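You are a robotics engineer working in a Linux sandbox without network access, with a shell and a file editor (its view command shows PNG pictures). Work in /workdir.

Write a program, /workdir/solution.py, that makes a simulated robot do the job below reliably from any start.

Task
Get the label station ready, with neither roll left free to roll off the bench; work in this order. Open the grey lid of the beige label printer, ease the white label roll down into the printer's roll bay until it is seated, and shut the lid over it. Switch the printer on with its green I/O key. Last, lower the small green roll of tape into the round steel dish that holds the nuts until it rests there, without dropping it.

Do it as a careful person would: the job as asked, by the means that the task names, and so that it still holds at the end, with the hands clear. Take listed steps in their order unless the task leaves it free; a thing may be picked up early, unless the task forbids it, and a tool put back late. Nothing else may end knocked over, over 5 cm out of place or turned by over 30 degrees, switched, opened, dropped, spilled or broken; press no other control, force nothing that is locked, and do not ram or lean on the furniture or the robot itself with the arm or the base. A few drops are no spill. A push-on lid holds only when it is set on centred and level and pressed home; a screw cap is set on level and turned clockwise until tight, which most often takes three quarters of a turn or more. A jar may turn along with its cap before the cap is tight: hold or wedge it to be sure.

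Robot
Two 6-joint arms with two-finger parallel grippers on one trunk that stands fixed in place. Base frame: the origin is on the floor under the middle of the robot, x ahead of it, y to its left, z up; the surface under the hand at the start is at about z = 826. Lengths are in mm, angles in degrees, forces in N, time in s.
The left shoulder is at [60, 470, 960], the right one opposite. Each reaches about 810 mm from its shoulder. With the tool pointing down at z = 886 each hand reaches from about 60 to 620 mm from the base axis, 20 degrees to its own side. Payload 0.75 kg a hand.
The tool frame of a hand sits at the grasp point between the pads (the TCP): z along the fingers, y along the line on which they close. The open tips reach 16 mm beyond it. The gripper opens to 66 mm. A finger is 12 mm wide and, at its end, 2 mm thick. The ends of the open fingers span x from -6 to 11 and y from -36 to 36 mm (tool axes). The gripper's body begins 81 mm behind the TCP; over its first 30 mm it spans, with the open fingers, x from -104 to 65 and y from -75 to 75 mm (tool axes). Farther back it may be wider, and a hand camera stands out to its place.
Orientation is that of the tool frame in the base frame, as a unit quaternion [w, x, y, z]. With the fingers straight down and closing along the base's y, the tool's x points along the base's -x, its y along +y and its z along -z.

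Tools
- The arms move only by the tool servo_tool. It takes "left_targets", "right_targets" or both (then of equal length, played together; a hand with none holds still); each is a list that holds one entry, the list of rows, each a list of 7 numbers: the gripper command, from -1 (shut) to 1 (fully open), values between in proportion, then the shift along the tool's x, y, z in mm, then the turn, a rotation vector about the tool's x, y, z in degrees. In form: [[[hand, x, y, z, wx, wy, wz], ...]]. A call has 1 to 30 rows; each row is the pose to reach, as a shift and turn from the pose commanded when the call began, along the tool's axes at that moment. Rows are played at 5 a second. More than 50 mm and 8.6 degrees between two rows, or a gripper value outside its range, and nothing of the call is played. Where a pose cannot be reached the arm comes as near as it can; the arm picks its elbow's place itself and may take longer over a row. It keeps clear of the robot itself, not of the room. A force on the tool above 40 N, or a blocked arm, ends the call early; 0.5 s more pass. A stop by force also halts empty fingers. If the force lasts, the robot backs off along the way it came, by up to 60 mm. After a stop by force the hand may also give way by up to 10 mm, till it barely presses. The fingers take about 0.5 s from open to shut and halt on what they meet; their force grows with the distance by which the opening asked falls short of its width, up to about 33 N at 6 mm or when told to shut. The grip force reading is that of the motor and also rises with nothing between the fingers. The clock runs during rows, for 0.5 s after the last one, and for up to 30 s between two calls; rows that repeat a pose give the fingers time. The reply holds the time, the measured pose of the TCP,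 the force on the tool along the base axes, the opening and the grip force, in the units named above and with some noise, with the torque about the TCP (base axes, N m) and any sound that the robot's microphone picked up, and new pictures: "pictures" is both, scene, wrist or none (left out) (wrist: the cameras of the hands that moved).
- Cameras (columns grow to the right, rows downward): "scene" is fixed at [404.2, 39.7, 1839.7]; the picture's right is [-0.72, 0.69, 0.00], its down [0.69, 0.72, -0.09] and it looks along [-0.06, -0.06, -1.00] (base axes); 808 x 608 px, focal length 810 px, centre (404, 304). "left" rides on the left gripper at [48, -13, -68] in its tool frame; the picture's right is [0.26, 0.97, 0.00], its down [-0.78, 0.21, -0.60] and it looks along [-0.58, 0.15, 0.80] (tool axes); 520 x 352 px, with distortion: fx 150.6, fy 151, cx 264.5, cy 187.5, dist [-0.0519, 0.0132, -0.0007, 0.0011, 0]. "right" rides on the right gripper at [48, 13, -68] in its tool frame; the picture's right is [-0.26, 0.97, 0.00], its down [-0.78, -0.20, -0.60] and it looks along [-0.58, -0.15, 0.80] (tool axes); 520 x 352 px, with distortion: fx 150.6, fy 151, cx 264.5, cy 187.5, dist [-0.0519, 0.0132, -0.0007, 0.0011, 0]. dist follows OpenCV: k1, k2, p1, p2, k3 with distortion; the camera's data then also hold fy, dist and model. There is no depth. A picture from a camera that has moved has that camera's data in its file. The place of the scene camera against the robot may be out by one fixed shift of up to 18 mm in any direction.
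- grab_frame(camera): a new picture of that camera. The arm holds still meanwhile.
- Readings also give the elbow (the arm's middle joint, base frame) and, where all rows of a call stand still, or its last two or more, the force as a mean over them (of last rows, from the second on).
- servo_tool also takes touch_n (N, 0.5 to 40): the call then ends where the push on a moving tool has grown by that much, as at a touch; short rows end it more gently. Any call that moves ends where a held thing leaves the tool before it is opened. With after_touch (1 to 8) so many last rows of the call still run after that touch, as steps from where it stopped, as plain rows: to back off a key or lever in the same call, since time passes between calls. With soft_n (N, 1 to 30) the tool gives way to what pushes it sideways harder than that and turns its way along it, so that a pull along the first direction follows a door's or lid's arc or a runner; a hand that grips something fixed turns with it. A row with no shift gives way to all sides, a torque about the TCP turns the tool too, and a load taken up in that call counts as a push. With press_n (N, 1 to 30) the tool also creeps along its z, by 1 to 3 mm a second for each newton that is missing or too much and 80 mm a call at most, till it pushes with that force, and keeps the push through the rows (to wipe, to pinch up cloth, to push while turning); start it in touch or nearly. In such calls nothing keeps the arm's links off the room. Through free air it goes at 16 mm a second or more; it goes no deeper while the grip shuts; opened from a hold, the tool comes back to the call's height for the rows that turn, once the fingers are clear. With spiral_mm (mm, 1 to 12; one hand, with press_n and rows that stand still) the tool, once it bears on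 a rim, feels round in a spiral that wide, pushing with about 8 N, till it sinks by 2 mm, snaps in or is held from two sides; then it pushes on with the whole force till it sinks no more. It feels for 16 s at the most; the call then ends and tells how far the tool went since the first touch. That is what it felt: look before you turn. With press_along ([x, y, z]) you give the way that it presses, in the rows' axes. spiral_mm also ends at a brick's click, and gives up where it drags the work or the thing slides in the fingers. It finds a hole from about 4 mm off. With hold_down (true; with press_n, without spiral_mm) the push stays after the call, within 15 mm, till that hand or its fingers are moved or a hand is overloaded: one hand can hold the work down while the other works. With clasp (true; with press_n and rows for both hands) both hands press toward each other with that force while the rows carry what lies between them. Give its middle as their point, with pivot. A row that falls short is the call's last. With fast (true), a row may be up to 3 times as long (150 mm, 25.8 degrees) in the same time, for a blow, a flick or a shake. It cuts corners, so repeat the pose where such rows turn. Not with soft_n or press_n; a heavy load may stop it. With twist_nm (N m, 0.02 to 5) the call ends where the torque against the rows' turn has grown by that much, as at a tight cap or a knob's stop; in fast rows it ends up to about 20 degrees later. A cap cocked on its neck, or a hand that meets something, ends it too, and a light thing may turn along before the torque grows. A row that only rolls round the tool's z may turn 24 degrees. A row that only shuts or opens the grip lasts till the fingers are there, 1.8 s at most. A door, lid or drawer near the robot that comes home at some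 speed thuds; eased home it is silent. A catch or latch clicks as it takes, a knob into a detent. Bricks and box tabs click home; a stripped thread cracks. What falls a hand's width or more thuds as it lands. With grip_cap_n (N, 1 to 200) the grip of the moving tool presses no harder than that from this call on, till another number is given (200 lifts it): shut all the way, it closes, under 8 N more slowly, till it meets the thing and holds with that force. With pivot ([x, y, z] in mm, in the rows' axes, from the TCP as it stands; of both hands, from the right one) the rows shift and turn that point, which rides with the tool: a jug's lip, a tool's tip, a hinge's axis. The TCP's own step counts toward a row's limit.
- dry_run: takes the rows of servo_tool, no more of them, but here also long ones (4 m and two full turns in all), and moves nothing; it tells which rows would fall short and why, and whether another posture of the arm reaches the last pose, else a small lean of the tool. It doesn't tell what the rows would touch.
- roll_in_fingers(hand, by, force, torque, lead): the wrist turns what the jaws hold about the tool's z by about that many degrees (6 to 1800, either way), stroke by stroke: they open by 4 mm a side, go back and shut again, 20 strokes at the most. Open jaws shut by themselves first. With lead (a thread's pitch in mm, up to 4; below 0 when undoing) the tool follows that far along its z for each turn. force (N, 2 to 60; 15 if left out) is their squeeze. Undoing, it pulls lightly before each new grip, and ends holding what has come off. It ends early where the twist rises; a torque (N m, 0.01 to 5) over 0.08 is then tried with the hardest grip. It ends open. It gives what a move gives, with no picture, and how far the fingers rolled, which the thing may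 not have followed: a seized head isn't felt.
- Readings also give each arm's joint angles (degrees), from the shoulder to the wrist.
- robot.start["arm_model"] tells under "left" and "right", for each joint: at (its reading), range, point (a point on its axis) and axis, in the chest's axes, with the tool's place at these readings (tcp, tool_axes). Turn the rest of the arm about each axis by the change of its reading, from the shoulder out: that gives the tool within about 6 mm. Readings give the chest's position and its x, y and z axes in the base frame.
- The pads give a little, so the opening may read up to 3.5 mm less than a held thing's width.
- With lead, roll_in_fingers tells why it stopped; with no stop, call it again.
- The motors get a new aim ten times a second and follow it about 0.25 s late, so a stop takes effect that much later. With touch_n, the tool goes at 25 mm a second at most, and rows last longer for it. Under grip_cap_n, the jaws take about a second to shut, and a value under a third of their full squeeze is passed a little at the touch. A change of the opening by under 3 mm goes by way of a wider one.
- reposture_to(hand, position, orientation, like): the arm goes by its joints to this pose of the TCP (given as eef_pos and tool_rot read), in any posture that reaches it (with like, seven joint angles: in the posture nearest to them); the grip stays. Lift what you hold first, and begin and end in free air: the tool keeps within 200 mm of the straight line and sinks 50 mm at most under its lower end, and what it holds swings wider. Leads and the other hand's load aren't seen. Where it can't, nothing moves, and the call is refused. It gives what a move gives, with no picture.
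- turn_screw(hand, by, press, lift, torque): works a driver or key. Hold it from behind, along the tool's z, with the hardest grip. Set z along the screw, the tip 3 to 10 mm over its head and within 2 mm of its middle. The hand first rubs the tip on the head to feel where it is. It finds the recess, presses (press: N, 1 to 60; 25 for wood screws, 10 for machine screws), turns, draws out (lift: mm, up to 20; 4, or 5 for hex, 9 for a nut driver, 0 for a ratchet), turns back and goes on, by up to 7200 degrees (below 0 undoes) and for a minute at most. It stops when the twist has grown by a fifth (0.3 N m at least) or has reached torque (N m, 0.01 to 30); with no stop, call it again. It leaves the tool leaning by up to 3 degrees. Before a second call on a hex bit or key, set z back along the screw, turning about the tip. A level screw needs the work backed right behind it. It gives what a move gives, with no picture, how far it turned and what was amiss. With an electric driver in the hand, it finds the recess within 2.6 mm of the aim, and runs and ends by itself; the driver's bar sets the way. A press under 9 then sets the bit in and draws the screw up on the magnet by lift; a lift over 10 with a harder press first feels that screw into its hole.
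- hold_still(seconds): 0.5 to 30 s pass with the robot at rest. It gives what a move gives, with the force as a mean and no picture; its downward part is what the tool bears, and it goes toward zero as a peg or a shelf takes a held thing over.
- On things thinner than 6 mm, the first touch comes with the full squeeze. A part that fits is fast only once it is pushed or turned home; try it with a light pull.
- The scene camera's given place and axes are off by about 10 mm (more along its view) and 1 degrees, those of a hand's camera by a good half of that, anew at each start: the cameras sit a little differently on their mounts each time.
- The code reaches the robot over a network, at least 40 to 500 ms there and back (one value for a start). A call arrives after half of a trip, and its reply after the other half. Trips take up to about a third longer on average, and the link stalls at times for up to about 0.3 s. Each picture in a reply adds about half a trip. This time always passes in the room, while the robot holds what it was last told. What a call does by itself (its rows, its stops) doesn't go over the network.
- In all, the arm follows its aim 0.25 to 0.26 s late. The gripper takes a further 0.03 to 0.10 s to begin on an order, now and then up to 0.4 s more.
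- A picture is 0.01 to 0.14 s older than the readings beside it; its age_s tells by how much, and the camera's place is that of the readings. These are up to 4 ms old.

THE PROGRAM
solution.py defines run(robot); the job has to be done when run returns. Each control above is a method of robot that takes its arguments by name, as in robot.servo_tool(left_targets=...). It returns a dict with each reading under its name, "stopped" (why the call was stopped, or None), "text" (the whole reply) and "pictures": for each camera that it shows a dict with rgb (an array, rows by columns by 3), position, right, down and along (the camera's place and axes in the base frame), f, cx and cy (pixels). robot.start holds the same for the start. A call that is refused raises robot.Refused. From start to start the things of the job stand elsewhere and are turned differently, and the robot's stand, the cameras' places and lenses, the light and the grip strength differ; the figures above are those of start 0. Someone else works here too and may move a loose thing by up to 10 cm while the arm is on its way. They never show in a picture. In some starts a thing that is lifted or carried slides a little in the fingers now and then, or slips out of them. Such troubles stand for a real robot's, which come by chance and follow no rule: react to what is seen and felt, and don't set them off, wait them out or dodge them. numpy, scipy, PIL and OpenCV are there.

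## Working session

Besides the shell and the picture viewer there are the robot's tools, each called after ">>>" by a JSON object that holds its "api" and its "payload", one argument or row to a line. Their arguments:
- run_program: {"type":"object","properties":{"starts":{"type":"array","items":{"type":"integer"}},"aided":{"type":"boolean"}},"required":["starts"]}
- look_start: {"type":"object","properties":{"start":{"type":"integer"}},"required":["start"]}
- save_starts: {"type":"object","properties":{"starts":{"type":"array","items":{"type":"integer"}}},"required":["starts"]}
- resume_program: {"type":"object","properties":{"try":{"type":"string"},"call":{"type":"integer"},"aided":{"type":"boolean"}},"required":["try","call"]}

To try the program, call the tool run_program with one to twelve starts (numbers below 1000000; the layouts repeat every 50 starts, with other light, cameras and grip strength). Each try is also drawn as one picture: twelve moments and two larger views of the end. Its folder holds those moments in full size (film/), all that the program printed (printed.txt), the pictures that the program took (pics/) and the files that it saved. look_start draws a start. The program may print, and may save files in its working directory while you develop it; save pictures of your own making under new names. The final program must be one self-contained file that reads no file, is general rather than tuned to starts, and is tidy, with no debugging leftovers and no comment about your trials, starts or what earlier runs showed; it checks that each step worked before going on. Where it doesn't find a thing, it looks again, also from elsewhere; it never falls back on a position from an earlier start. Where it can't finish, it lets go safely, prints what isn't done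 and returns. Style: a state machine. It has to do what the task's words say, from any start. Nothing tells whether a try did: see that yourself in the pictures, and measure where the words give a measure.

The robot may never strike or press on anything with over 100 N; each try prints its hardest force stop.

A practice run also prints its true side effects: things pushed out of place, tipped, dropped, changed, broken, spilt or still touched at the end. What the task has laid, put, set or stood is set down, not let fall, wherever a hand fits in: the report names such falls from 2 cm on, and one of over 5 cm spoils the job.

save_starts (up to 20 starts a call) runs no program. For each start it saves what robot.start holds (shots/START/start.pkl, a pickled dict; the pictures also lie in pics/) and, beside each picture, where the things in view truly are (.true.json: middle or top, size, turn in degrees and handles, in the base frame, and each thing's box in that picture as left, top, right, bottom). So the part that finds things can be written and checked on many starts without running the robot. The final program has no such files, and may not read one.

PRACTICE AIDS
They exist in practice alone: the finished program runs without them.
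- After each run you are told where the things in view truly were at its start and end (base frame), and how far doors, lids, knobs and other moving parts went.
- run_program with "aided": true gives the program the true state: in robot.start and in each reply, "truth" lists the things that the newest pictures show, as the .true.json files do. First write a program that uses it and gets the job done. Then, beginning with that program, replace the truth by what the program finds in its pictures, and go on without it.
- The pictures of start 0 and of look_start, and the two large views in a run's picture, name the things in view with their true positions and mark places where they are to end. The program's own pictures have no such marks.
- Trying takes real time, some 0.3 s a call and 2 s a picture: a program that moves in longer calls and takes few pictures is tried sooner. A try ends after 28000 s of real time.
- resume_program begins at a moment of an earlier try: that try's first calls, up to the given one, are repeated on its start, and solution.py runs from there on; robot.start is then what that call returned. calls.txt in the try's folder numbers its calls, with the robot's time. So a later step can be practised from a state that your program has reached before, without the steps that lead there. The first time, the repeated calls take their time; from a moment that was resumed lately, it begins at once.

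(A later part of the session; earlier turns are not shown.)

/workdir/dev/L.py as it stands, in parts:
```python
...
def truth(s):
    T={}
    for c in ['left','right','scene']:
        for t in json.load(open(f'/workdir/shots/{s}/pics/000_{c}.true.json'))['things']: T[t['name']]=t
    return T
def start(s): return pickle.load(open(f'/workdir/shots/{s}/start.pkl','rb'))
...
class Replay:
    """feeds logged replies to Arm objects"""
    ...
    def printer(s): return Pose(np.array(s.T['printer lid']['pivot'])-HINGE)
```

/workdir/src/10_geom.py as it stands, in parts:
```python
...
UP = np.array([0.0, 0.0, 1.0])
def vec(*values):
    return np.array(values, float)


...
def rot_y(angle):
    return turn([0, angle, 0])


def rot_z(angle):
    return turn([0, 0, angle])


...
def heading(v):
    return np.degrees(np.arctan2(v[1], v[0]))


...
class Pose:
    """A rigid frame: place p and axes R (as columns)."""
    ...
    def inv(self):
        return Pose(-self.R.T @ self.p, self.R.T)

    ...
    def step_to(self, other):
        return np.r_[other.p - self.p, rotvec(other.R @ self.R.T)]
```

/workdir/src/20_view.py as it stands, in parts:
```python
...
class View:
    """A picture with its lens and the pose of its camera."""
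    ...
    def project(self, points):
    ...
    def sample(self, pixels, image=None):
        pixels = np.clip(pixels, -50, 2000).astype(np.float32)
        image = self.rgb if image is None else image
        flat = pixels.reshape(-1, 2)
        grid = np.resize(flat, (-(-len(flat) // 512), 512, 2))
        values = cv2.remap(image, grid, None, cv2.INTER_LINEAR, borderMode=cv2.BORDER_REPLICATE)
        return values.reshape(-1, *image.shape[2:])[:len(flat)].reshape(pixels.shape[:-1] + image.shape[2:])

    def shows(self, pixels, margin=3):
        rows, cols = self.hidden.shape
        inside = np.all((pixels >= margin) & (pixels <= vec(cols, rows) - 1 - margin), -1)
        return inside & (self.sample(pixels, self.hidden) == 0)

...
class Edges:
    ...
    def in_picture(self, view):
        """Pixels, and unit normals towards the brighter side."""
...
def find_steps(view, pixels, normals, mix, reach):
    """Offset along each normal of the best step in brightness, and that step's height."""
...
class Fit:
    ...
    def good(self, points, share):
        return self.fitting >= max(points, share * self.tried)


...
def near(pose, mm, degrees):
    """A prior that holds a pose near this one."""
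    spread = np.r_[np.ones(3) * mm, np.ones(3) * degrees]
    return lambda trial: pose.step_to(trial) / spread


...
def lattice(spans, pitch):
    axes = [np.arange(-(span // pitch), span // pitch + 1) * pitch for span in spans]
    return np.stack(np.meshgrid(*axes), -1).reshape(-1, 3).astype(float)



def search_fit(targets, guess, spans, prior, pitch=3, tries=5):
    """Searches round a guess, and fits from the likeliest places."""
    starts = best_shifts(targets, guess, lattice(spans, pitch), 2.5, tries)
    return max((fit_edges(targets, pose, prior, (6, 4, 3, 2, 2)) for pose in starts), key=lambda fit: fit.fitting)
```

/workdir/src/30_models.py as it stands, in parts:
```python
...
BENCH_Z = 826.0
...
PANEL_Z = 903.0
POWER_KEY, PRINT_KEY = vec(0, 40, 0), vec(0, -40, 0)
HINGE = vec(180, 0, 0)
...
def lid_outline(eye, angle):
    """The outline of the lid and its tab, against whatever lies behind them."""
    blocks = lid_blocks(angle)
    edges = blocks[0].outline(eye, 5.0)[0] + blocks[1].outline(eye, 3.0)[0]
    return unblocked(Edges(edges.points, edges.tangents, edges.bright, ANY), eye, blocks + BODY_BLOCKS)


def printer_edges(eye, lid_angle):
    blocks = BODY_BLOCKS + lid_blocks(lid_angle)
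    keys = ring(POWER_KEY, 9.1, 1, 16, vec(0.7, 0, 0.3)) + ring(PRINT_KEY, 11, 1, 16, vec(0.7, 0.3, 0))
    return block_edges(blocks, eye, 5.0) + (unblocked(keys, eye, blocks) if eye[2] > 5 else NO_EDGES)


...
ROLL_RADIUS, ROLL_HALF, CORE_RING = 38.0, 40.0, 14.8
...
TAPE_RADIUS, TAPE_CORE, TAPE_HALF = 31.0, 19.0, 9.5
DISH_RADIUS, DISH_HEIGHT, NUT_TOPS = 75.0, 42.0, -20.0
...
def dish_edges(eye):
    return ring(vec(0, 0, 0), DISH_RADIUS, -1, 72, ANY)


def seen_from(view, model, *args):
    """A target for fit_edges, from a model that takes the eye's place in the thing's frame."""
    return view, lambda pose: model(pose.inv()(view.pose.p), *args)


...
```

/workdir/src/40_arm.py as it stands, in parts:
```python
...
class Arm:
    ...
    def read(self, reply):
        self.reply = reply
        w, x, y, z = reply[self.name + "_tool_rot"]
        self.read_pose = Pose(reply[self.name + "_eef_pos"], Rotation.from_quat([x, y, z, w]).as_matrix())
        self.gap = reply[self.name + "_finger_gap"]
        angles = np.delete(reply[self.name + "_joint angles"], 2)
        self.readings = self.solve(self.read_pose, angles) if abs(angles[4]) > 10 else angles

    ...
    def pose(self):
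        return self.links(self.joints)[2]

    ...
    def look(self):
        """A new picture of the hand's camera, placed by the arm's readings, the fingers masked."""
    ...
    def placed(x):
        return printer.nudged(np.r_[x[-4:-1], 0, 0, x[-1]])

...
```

View /workdir/dev/c.jpg

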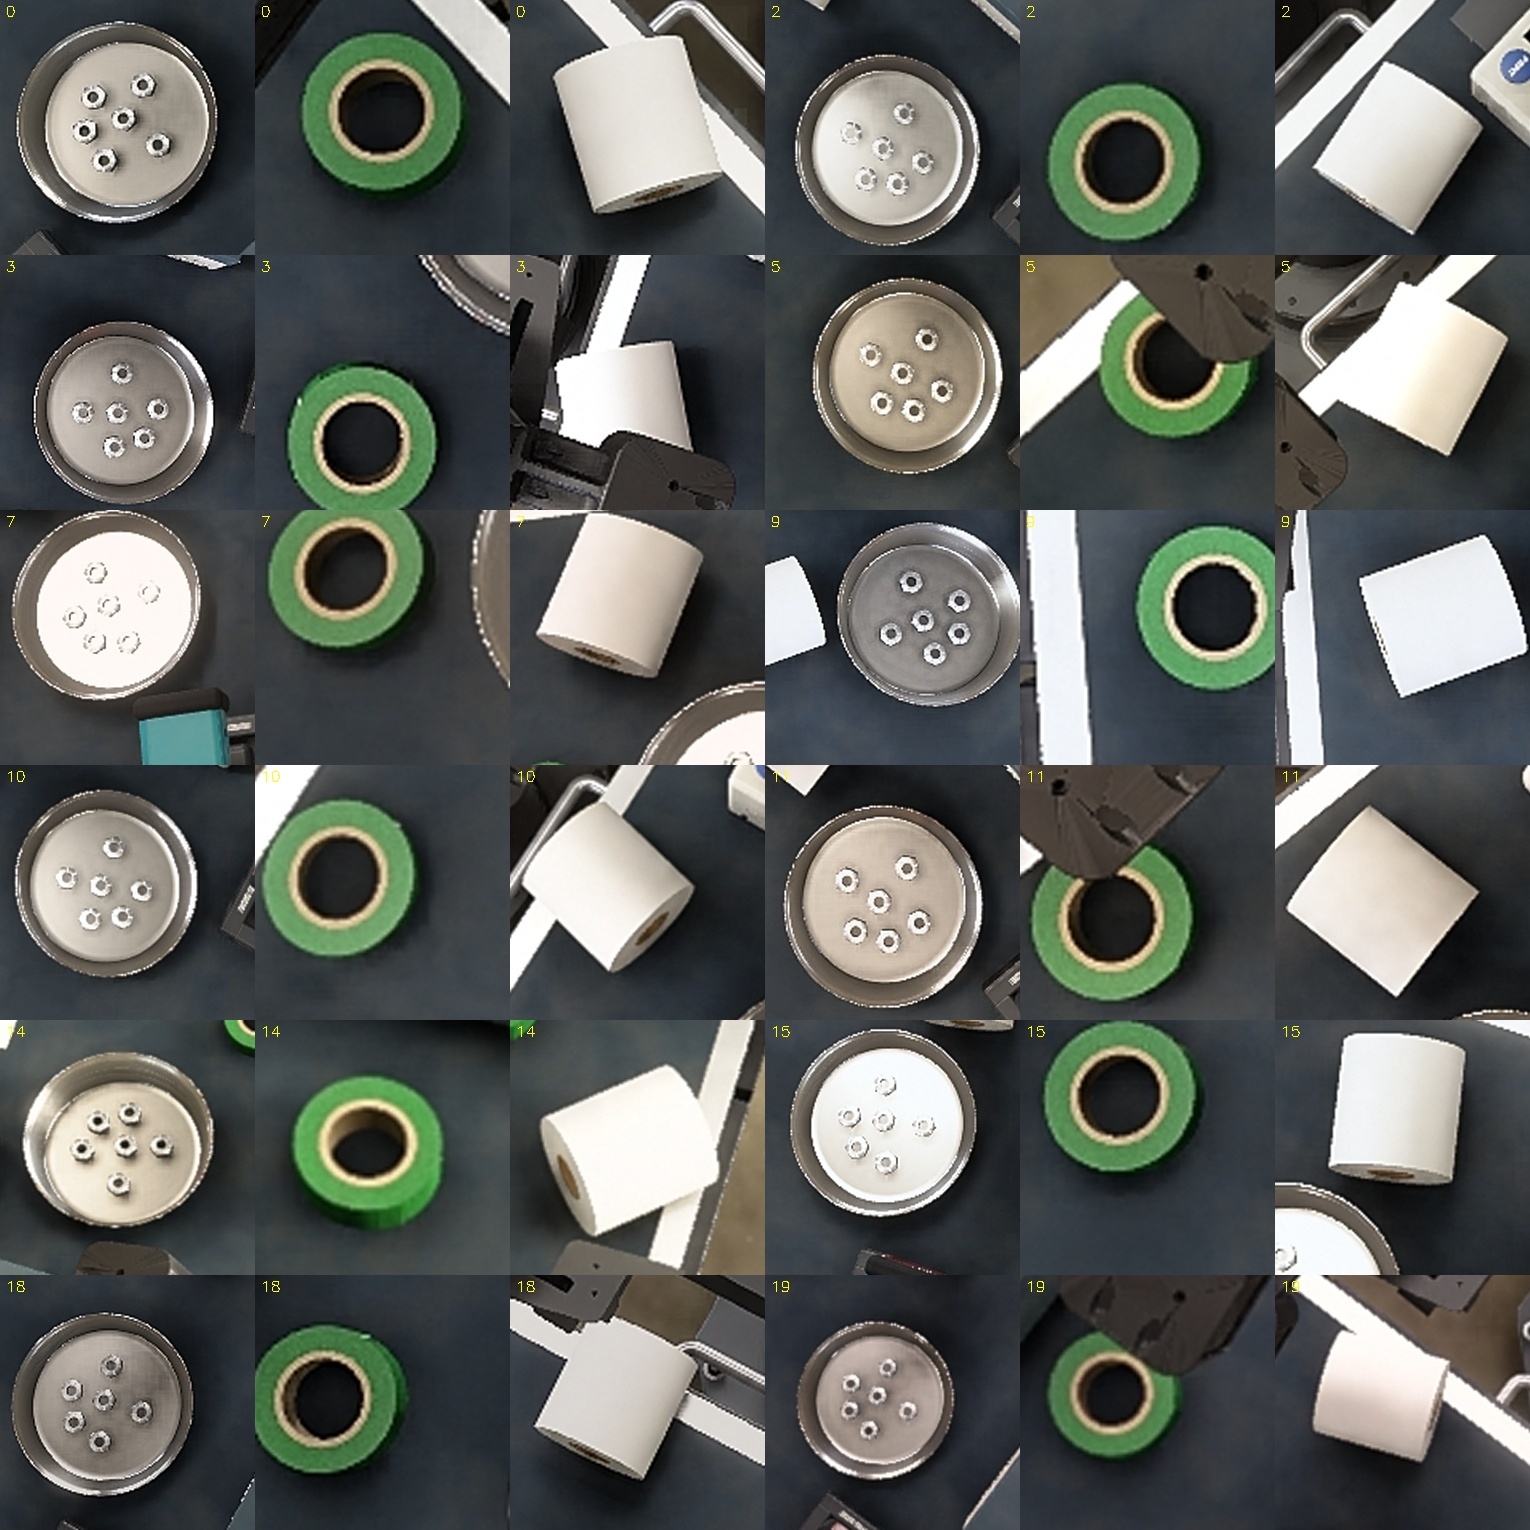

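```bash
cd /workdir && sed -i 's/ring(vec(0, 0, 0), DISH_RADIUS, -1, 72, ANY)/ring(vec(0, 0, 0), DISH_RADIUS, -1, 72)/' src/30_models.py && cat > src/45_find.py <<'E'

# ---------------------------------------------------------------- finding the things in a picture

MAP_PITCH = 2.0
MAP = np.stack(np.meshgrid(np.arange(100, 760, MAP_PITCH), np.arange(-600, 450, MAP_PITCH), [0]), -1)[:, :, 0]


def top_view(view, z):
    """The picture redrawn as a map of the level z; black where it shows nothing."""
    pixels = view.project(MAP + z * UP)
    return view.sample(pixels) * view.shows(pixels)[..., None]


def blurred(image, mm):
    return cv2.GaussianBlur(image.astype(np.float32), (0, 0), mm / MAP_PITCH)


def peaks(score, z, count, apart):
    """The points of a map with the highest scores."""
    score, points = score.copy(), []
    for _ in range(count):
        points.append(MAP[np.unravel_index(score.argmax(), score.shape)] + z * UP)
        score[np.linalg.norm(MAP - points[-1] + z * UP, axis=-1) < apart] = -np.inf
    return points


def greenness(rgb):
    return rgb[..., 1] - np.maximum(rgb[..., 0], rgb[..., 2])


def best_of(fits, points, share):
    """The pose of the best fit, if that is good."""
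    fit = max(fits, key=lambda fit: fit.fitting / max(fit.tried, points))
    return fit.pose if fit.good(points, share) else None


def fit_standing(view, guess, span, model, *args, rise=3, swivel=5):
    """Fits a thing that stands level, within span of a guess and about at its height."""
    prior = near(guess, vec(span, span, rise), vec(0.4, 0.4, swivel))
    return search_fit([seen_from(view, model, *args)], guess, (span, span, rise), prior, tries=2)


def find_printer(view, lid_angle):
    """Tries each blue spot as the print key, with the greenest spot at the right distance as the power key."""
    colours = top_view(view, PANEL_Z)
    blue, green = (blurred(tint, 5) - blurred(tint, 14) for tint in (colours[..., 2] - colours[..., 0], greenness(colours)))
    fits = []
    for key in peaks(blue, PANEL_Z, 8, 20):
        apart = np.linalg.norm(MAP[..., :2] - key[:2], axis=-1) - np.linalg.norm(POWER_KEY - PRINT_KEY)
        other = peaks(np.where(np.abs(apart) < 7, green, -np.inf), PANEL_Z, 1, 0)[0]
        guess = Pose((key + other) / 2, rot_z(heading(other - key) - 90))
        fits.append(fit_standing(view, guess, 6, printer_edges, lid_angle, rise=12))
    return best_of(fits, 40, 0.55)


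def fit_roll(view, point, yaws, span):
    """Fits of the label roll near a point on the bench: lying at each of these yaws, and standing on end."""
    lying = [Pose(vec(*point[:2], BENCH_Z + ROLL_RADIUS), rot_z(yaw)) for yaw in yaws]
    standing = Pose(vec(*point[:2], BENCH_Z + ROLL_HALF), rot_y(90))
    return [fit_standing(view, guess, span, roll_edges, swivel=12) for guess in lying + [standing]]


def find_roll(view):
    z = BENCH_Z + 1.4 * ROLL_RADIUS
    disc = cv2.getStructuringElement(cv2.MORPH_ELLIPSE, (25, 25))
    white = blurred(cv2.erode(top_view(view, z).min(-1), disc), 6)
    return best_of([fit for point in peaks(white, z, 5, 70) for fit in fit_roll(view, point, range(0, 180, 20), 18)], 35, 0.6)


def find_tape(view, z=BENCH_Z + TAPE_HALF):
    green = greenness(top_view(view, z + TAPE_HALF)).clip(0, 40)
    guesses = peaks(blurred(green, 18), z, 3, 50)
    return best_of([fit_standing(view, Pose(point), 15, tape_edges) for point in guesses], 30, 0.6)


def find_dish(view):
    z = BENCH_Z + DISH_HEIGHT
    grey = np.log(top_view(view, z).mean(-1) + 20)
    radius = np.linalg.norm(lattice((84, 84, 0), MAP_PITCH), axis=1).reshape(85, 85) - DISH_RADIUS
    inside, outside = (radius > -6) & (radius < 0), (radius > 2) & (radius < 8)
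    rim = cv2.filter2D(grey, -1, inside / inside.sum() - outside / outside.sum())
    return best_of([fit_standing(view, Pose(point), 9, dish_edges) for point in peaks(rim, z, 5, 30)], 40, 0.6)
E
cat > dev/t6.py <<'E'
exec(open('dev/L.py').read())
import time
from multiprocessing import Pool
cv2.setNumThreads(1)
_b=best_of
def best_of(f,p,sh):
    r=sorted([round(x.fitting/max(x.tried,p),2) for x in f])[::-1]; info.append(r[:4]); return _b(f,p,sh)
def one(s):
    global info; info=[]
    T=truth(s); v=View(start(s)['pictures']['scene']); t=time.time(); TP=Pose(np.array(T['printer lid']['pivot'])-HINGE)
    P=find_printer(v,0)
    o=f'{s} P {None if P is None else np.round(TP.step_to(P)[[0,1,2,5]],1)} {info[-1][:2]}'
    if P is not None: v.pose=TP@P.inv()@v.pose
    r=find_roll(v); t_=T['label roll']
    o+=f" | R {None if r is None else (np.round(r.p-t_['centre']),round((heading(r.R[:,0])-t_['yaw']+90)%180-90),round(r.R[2,0]))} {info[-1]}"
    r=find_tape(v); o+=f" | T {None if r is None else np.round(r.p-T['insulating tape']['centre'])} {info[-1][:2]}"
    r=find_dish(v); o+=f" | D {None if r is None else np.round(r.p-T['parts dish']['top']-28*UP)} {info[-1][:2]} {time.time()-t:.1f}"
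    return o
with Pool(4) as p: print('\n'.join(p.map(one,range(20))))
E
nproc; python3 dev/t6.py
```

```text
2
0 P [ 1.5 -1.7  4.8 -0.8] [0.97, 0.17] | R (array([-0.,  0.,  1.]), 0, 0) [0.81, 0.46, 0.42, 0.37] | T [-0. -0.  0.] [0.75, 0.25] | D [-1.  1.  2.] [1.0, 0.17] 8.1
1 P [-6.1 -2.  -1.2 -0.3] [0.99, 0.19] | R (array([ 0., -0.,  4.]), 0, 0) [0.96, 0.96, 0.57, 0.5] | T [-1.  1.  1.] [0.8, 0.33] | D [-0.  0.  1.] [1.0, 0.25] 8.1
2 P [  8.9 -12.7   8.9  -1. ] [0.98, 0.21] | R (array([1., 0., 3.]), -1, 0) [1.0, 1.0, 0.51, 0.5] | T [ 0. -2.  0.] [0.82, 0.21] | D [0. 0. 1.] [0.99, 0.26] 8.0
3 P [ -0.2 -22.1   6.9  -0.7] [0.98, 0.28] | R (array([462., 545.,  -1.]), 29, 0) [0.61, 0.59, 0.41, 0.4] | T [ 1. -1.  0.] [0.79, 0.74] | D [0. 0. 1.] [1.0, 0.25] 8.2
4 P [17.   1.9 25.4 -0.3] [0.9, 0.3] | R None [0.3, 0.29, 0.27, 0.27] | T [ 2. -3.  0.] [0.84, 0.84] | D None [0.53, 0.26] 8.0
5 P [ 2.4 13.9 -1.5 -0.5] [0.99, 0.23] | R (array([1., 0., 2.]), 1, 0) [0.82, 0.82, 0.8, 0.47] | T None [0.57, 0.23] | D [0. 1. 1.] [1.0, 0.27] 8.0
6 P [-29.1  -1.2  -4.1   0.8] [0.98, 0.24] | R (array([-0., -0.,  1.]), 0, 0) [0.8, 0.51, 0.41, 0.41] | T [ 1. -1.  1.] [0.8, 0.78] | D [0. 0. 1.] [1.0, 0.24] 8.0
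7 P [-22.   -6.2   6.8  -0.9] [0.91, 0.22] | R (array([-0., -1.,  3.]), 0, 0) [1.0, 0.4, 0.38, 0.36] | T [-1. -2.  1.] [0.6, 0.46] | D [-1. -1.  1.] [0.99, 0.21] 8.0
8 P [11.5  8.5  2.  -0.7] [0.98, 0.23] | R (array([ 0., -1.,  1.]), 0, 0) [0.81, 0.81, 0.54, 0.49] | T [ 2. -0.  0.] [0.85, 0.22] | D [0. 0. 1.] [1.0, 0.25] 7.8
9 P None [0.22, 0.17] | R (array([24., 12.,  5.]), 2, 0) [1.0, 1.0, 0.47, 0.45] | T [27. 11.  1.] [0.7, 0.26] | D None [0.33, 0.28] 8.0
10 P [-22.   -4.2 -10.3   0.4] [0.97, 0.22] | R (array([0., 0., 3.]), 0, 0) [0.91, 0.91, 0.54, 0.5] | T [-1. -0.  0.] [0.84, 0.25] | D [-0.  0.  1.] [0.99, 0.21] 7.9
11 P [ -7.8 -10.2  14.5   1.1] [0.98, 0.19] | R (array([1., 0., 2.]), 0, 0) [1.0, 1.0, 0.42, 0.4] | T None [0.46, 0.33] | D [1. 0. 1.] [1.0, 0.24] 8.0
12 P [-4.   3.   8.2 -0.5] [0.93, 0.27] | R (array([ 1., -0.,  2.]), 0, 0) [0.82, 0.45, 0.36, 0.35] | T [ 0. -0.  1.] [0.69, 0.09] | D [0. 0. 1.] [0.99, 0.3] 8.0
13 P [-8.  -4.7  5.  -0.1] [0.96, 0.32] | R None [0.37, 0.36, 0.27, 0.26] | T [ 2. -1.  2.] [0.88, 0.86] | D [ 2. -0.  1.] [0.97, 0.33] 8.3
14 P [ 2.5  0.6 -4.7  0.6] [0.79, 0.19] | R (array([0., 2., 2.]), 0, 0) [0.99, 0.98, 0.84, 0.84] | T [0. 1. 1.] [0.74, 0.72] | D [-0.  0.  1.] [1.0, 0.28] 8.1
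15 P [-17.4  -7.4  29.8  -0.1] [0.82, 0.26] | R (array([ 1., -1.,  3.]), 0, 0) [1.0, 1.0, 0.41, 0.33] | T [ 2. -3.  1.] [0.68, 0.25] | D [ 1. -1.  1.] [0.9, 0.17] 8.0
16 P [ 36.  -14.6   0.1   0. ] [0.96, 0.18] | R (array([ 1., -2.,  5.]), -1, 0) [0.95, 0.95, 0.54, 0.47] | T [-1. -0.  1.] [0.72, 0.23] | D [ 0. -0.  1.] [0.93, 0.2] 4.3
17 P [  5.5 -23.7  27.9   0.3] [0.98, 0.22] | R (array([1., 0., 3.]), 1, 0) [0.69, 0.62, 0.58, 0.4] | T None [0.45, 0.1] | D [0. 0. 1.] [1.0, 0.37] 3.9
18 P [  7.2 -10.6  34.   -0.5] [0.88, 0.25] | R (array([1., 0., 2.]), 0, 0) [0.89, 0.59, 0.47, 0.46] | T [2. 0. 1.] [0.78, 0.78] | D [1. 1. 1.] [1.0, 0.21] 4.2
19 P [  2.6 -14.9   4.9   0.5] [0.98, 0.17] | R (array([1., 1., 1.]), 0, 0) [0.8, 0.8, 0.54, 0.45] | T [1. 1. 1.] [0.62, 0.19] | D [-1.  1.  2.] [1.0, 0.27] 3.9
```

```bash
cd /workdir
cat >> src/45_find.py <<'E'


def find_lid_angle(view, printer, angles):
    """The angle at which the lid's edges best meet those in the picture, and how well (0 to 1)."""
    eye, scores = printer.inv()(view.pose.p), []
    for angle in angles:
        edges = lid_outline(eye, angle) + printer_edges(eye, angle)
        pixels, normals = edges.placed(printer).in_picture(view)
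        seen = view.shows(pixels)
        offset, height = find_steps(view, pixels, normals, edges.mix, 2)
        scores.append(np.sum(seen * np.exp(-offset ** 2 / 2) * height / (height + 8)) / max(seen.sum(), 30))
    return angles[np.argmax(scores)], max(scores)
E
cat > dev/t7.py <<'E'
exec(open('dev/L.py').read())
import time
for run in ('012_start0','012_start17','014_start4'):
    rp=Replay(run); txt=open(f'runs/{run}/printed.txt').read(); import re
    o=re.search(r'offs \[(.*?)\] \[(.*?)\]',txt)
    for a,g in zip(rp.arms.values(),o.groups()): a.offsets=np.array(g.split(),float)
    for i,n,kw,r in rp:
        if n!='grab_frame' or not any(t['name']=='printer lid' for t in r['truth']): continue
        c=kw['camera']; P=rp.printer(); tr=rp.T['printer lid']['now']
        if c=='right' or (run[:3]=='014' and i>40): continue
        v=View(r['pictures'][c]) if c=='scene' else rp.arms[c].look()
        f=search_fit([seen_from(v,printer_edges,tr)],P,(30,30,30) if c=='scene' else (6,6,6),near(P,30,1.5) if c=='scene' else near(P,2,.4),tries=2)
        t=time.time(); a,sc=find_lid_angle(v,f.pose if f.good(30,.5) else P,np.arange(0,105,1.))
        print(run,i,c,'true',tr,'est',a,round(sc,2),'fit',f.fitting,f.tried,round(time.time()-t,1))
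E
python3 dev/t7.py
```

```text
012_start0 3 scene true -0.0 est 0.0 0.81 fit 138 142 1.1
012_start0 5 left true -0.0 est 0.0 0.7 fit 180 190 1.1
012_start0 7 left true -0.0 est 0.0 0.61 fit 125 136 1.1
012_start0 9 left true -0.0 est 0.0 0.67 fit 134 152 1.1
012_start0 11 left true -0.0 est 0.0 0.67 fit 150 154 1.1
012_start0 26 left true -0.0 est 0.0 0.63 fit 93 113 1.1
012_start0 29 left true -0.0 est 7.0 0.48 fit 48 68 1.1
012_start0 31 left true 11.9 est 8.0 0.47 fit 13 22 1.1
012_start0 33 left true 47.3 est 91.0 0.28 fit 20 34 1.1
012_start0 35 left true 92.5 est 76.0 0.41 fit 0 0 1.1
012_start0 38 left true 91.4 est 92.0 0.36 fit 0 0 1.1
012_start0 39 scene true 91.4 est 89.0 0.7 fit 226 250 1.1
012_start0 41 left true 92.2 est 73.0 0.44 fit 0 0 1.1
012_start0 43 left true 70.5 est 52.0 0.39 fit 0 0 1.1
012_start0 45 left true 51.8 est 77.0 0.34 fit 29 43 1.1
012_start0 47 left true 36.8 est 36.0 0.65 fit 99 113 1.1
012_start0 49 left true 11.5 est 11.0 0.46 fit 15 28 1.1
012_start0 51 left true 0.0 est 0.0 0.33 fit 24 41 1.1
012_start0 53 left true -0.0 est 6.0 0.47 fit 56 74 1.1
012_start0 55 left true -0.0 est 0.0 0.51 fit 64 80 1.1
012_start0 57 left true -0.0 est 4.0 0.48 fit 58 77 1.1
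012_start0 59 left true -0.0 est 7.0 0.52 fit 62 77 1.1
012_start0 61 left true -0.0 est 0.0 0.66 fit 97 112 1.1
012_start17 3 scene true -0.0 est 0.0 0.84 fit 201 206 1.2
012_start17 5 left true -0.0 est 0.0 0.77 fit 182 191 1.2
012_start17 7 left true -0.0 est 0.0 0.74 fit 186 193 1.2
012_start17 9 left true -0.0 est 0.0 0.72 fit 205 212 1.2
012_start17 11 left true -0.0 est 0.0 0.68 fit 137 157 1.1
012_start17 27 left true -0.0 est 0.0 0.67 fit 100 120 1.2
012_start17 30 left true -0.0 est 1.0 0.56 fit 55 76 1.2
012_start17 32 left true 12.1 est 13.0 0.36 fit 13 29 1.1
012_start17 34 left true 48.3 est 79.0 0.3 fit 19 33 1.2
012_start17 36 left true 92.9 est 76.0 0.41 fit 0 0 1.1
012_start17 39 left true 92.0 est 93.0 0.43 fit 0 0 1.2
012_start17 40 scene true 92.0 est 87.0 0.7 fit 264 270 1.2
012_start17 42 left true 92.6 est 74.0 0.41 fit 0 0 1.1
012_start17 44 left true 71.9 est 72.0 0.38 fit 0 0 1.2
012_start17 46 left true 53.4 est 52.0 0.32 fit 27 43 1.2
012_start17 48 left true 37.4 est 37.0 0.64 fit 105 117 1.2
012_start17 50 left true 12.3 est 13.0 0.37 fit 12 28 1.2
012_start17 52 left true 0.4 est 1.0 0.31 fit 34 78 1.2
012_start17 54 left true -0.0 est 1.0 0.53 fit 59 79 1.2
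012_start17 56 left true -0.0 est 1.0 0.51 fit 66 85 1.2
012_start17 58 left true -0.0 est 1.0 0.53 fit 63 82 1.1
012_start17 60 left true -0.0 est 1.0 0.6 fit 60 79 1.2
012_start17 62 left true -0.0 est 0.0 0.65 fit 93 111 1.1
014_start4 3 scene true -0.0 est 0.0 0.72 fit 187 197 1.1
014_start4 5 left true -0.0 est 0.0 0.73 fit 206 216 1.1
014_start4 7 left true -0.0 est 0.0 0.65 fit 136 145 1.1
014_start4 9 left true -0.0 est 0.0 0.71 fit 176 189 1.2
014_start4 11 left true -0.0 est 0.0 0.65 fit 142 154 1.2
014_start4 26 left true -0.0 est 0.0 0.66 fit 92 116 1.2
014_start4 32 scene true 92.3 est 89.0 0.67 fit 250 272 1.2
014_start4 36 left true 92.3 est 0.0 0.0 fit 0 0 1.2
014_start4 38 left true 92.3 est 0.0 0.0 fit 0 0 1.2
```

```bash
cd /workdir; ls -la . src dev; wc -l src/*
```

```text
.:
total 88
drwxr-xr-x  8 agent agent  4096 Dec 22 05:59 .
drwxr-xr-x 22 root  root   4096 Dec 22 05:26 ..
drwxr-xr-x  2 agent agent  4096 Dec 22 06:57 dev
drwxr-xr-x  2 agent agent  4096 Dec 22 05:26 pics
drwxr-xr-x 19 agent agent  4096 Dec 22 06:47 runs
drwxr-xr-x 22 agent agent  4096 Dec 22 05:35 shots
-rw-r--r--  1 agent agent 52717 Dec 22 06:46 solution.py
drwxr-xr-x  2 agent agent  4096 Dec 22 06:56 src
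drwxr-xr-x  3 agent agent  4096 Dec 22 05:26 start0

dev:
total 6564
drwxr-xr-x 2 agent agent    4096 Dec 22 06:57 .
drwxr-xr-x 8 agent agent    4096 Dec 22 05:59 ..
-rw-r--r-- 1 agent agent    2193 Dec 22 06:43 H.py
-rw-r--r-- 1 agent agent    3157 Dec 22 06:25 L.py
-rw-r--r-- 1 agent agent     991 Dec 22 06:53 S.py
-rw-r--r-- 1 agent agent     728 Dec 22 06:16 an.py
-rw-r--r-- 1 agent agent  579266 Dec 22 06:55 c.jpg
-rw-r--r-- 1 agent agent  189430 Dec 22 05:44 c2.jpg
-rw-r--r-- 1 agent agent 1235996 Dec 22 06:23 c_010_start0.jpg
-rw-r--r-- 1 agent agent 1408296 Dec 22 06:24 c_010_start11.jpg
-rw-r--r-- 1 agent agent 1184178 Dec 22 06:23 c_010_start3.jpg
-rw-r--r-- 1 agent agent  134179 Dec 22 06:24 cal.pkl
-rw-r--r-- 1 agent agent    1202 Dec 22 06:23 cal1.py
-rw-r--r-- 1 agent agent   12785 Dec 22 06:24 cal1.txt
-rw-r--r-- 1 agent agent    2370 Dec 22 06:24 cal2.py
-rw-r--r-- 1 agent agent    1303 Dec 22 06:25 cal3.py
-rw-r--r-- 1 agent agent    1194 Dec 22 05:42 cam.py
-rw-r--r-- 1 agent agent     869 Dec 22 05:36 crop.py
-rw-r--r-- 1 agent agent     739 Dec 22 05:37 e1.py
-rw-r--r-- 1 agent agent    1121 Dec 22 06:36 e10.py
-rw-r--r-- 1 agent agent    1046 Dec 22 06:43 e11.py
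-rw-r--r-- 1 agent agent     883 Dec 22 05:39 e2.py
-rw-r--r-- 1 agent agent    1314 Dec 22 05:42 e3.py
-rw-r--r-- 1 agent agent     960 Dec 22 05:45 e4.py
-rw-r--r-- 1 agent agent     247 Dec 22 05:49 e5.py
-rw-r--r-- 1 agent agent    1027 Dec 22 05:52 e6.py
-rw-r--r-- 1 agent agent     330 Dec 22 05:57 e7.py
-rw-r--r-- 1 agent agent    2165 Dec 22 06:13 e8.py
-rw-r--r-- 1 agent agent    1610 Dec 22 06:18 e9.py
-rw-r--r-- 1 agent agent    1177 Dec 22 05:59 fing.py
-rw-r--r-- 1 agent agent    2191 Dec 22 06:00 fing2.py
-rw-r--r-- 1 agent agent    2197 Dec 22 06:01 fing3.py
-rw-r--r-- 1 agent agent     515 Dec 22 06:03 fing4.py
-rw-r--r-- 1 agent agent     382 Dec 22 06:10 fing5.py
-rw-r--r-- 1 agent agent     823 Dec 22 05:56 fric.py
-rw-r--r-- 1 agent agent  522331 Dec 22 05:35 m0.jpg
-rw-r--r-- 1 agent agent  531776 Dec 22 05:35 m1.jpg
-rw-r--r-- 1 agent agent  519683 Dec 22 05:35 m2.jpg
-rw-r--r-- 1 agent agent  193846 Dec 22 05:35 m3.jpg
-rwxr-xr-x 1 agent agent     108 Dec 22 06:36 mk.sh
-rw-r--r-- 1 agent agent     596 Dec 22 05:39 mont.py
-rw-r--r-- 1 agent agent    6882 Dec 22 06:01 mounts.pkl
-rw-r--r-- 1 agent agent     805 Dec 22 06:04 pr1.py
-rw-r--r-- 1 agent agent    2632 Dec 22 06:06 pr2.py
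-rw-r--r-- 1 agent agent     766 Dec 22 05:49 reach.py
-rw-r--r-- 1 agent agent    1467 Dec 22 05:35 summ.py
-rw-r--r-- 1 agent agent    1083 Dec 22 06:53 t1.py
-rw-r--r-- 1 agent agent     245 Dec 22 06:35 t2.py
-rw-r--r-- 1 agent agent    1599 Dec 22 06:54 t3.py
-rw-r--r-- 1 agent agent     571 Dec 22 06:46 t4.py
-rw-r--r-- 1 agent agent     390 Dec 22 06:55 t5.py
-rw-r--r-- 1 agent agent    1058 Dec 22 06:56 t6.py
-rw-r--r-- 1 agent agent     969 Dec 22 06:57 t7.py
-rw-r--r-- 1 agent agent    4633 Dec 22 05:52 xlib.py
-rw-r--r-- 1 agent agent     602 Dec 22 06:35 zm.py

src:
total 84
drwxr-xr-x 2 agent agent  4096 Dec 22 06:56 .
drwxr-xr-x 8 agent agent  4096 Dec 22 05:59 ..
-rw-r--r-- 1 agent agent   222 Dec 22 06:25 00_head.py
-rw-r--r-- 1 agent agent  1570 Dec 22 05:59 10_geom.py
-rw-r--r-- 1 agent agent 10187 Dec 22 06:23 20_view.py
-rw-r--r-- 1 agent agent 10073 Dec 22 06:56 30_models.py
-rw-r--r-- 1 agent agent 14909 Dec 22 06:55 40_arm.py
-rw-r--r-- 1 agent agent  4354 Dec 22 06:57 45_find.py
-rw-r--r-- 1 agent agent  1528 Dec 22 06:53 50_world.py
-rw-r--r-- 1 agent agent  6714 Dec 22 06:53 60_paths.py
-rw-r--r-- 1 agent agent  7059 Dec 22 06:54 70_job.py
    7 src/00_head.py
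   68 src/10_geom.py
  215 src/20_view.py
  214 src/30_models.py
  293 src/40_arm.py
   94 src/45_find.py
   30 src/50_world.py
  133 src/60_paths.py
  133 src/70_job.py
 1187 total
```

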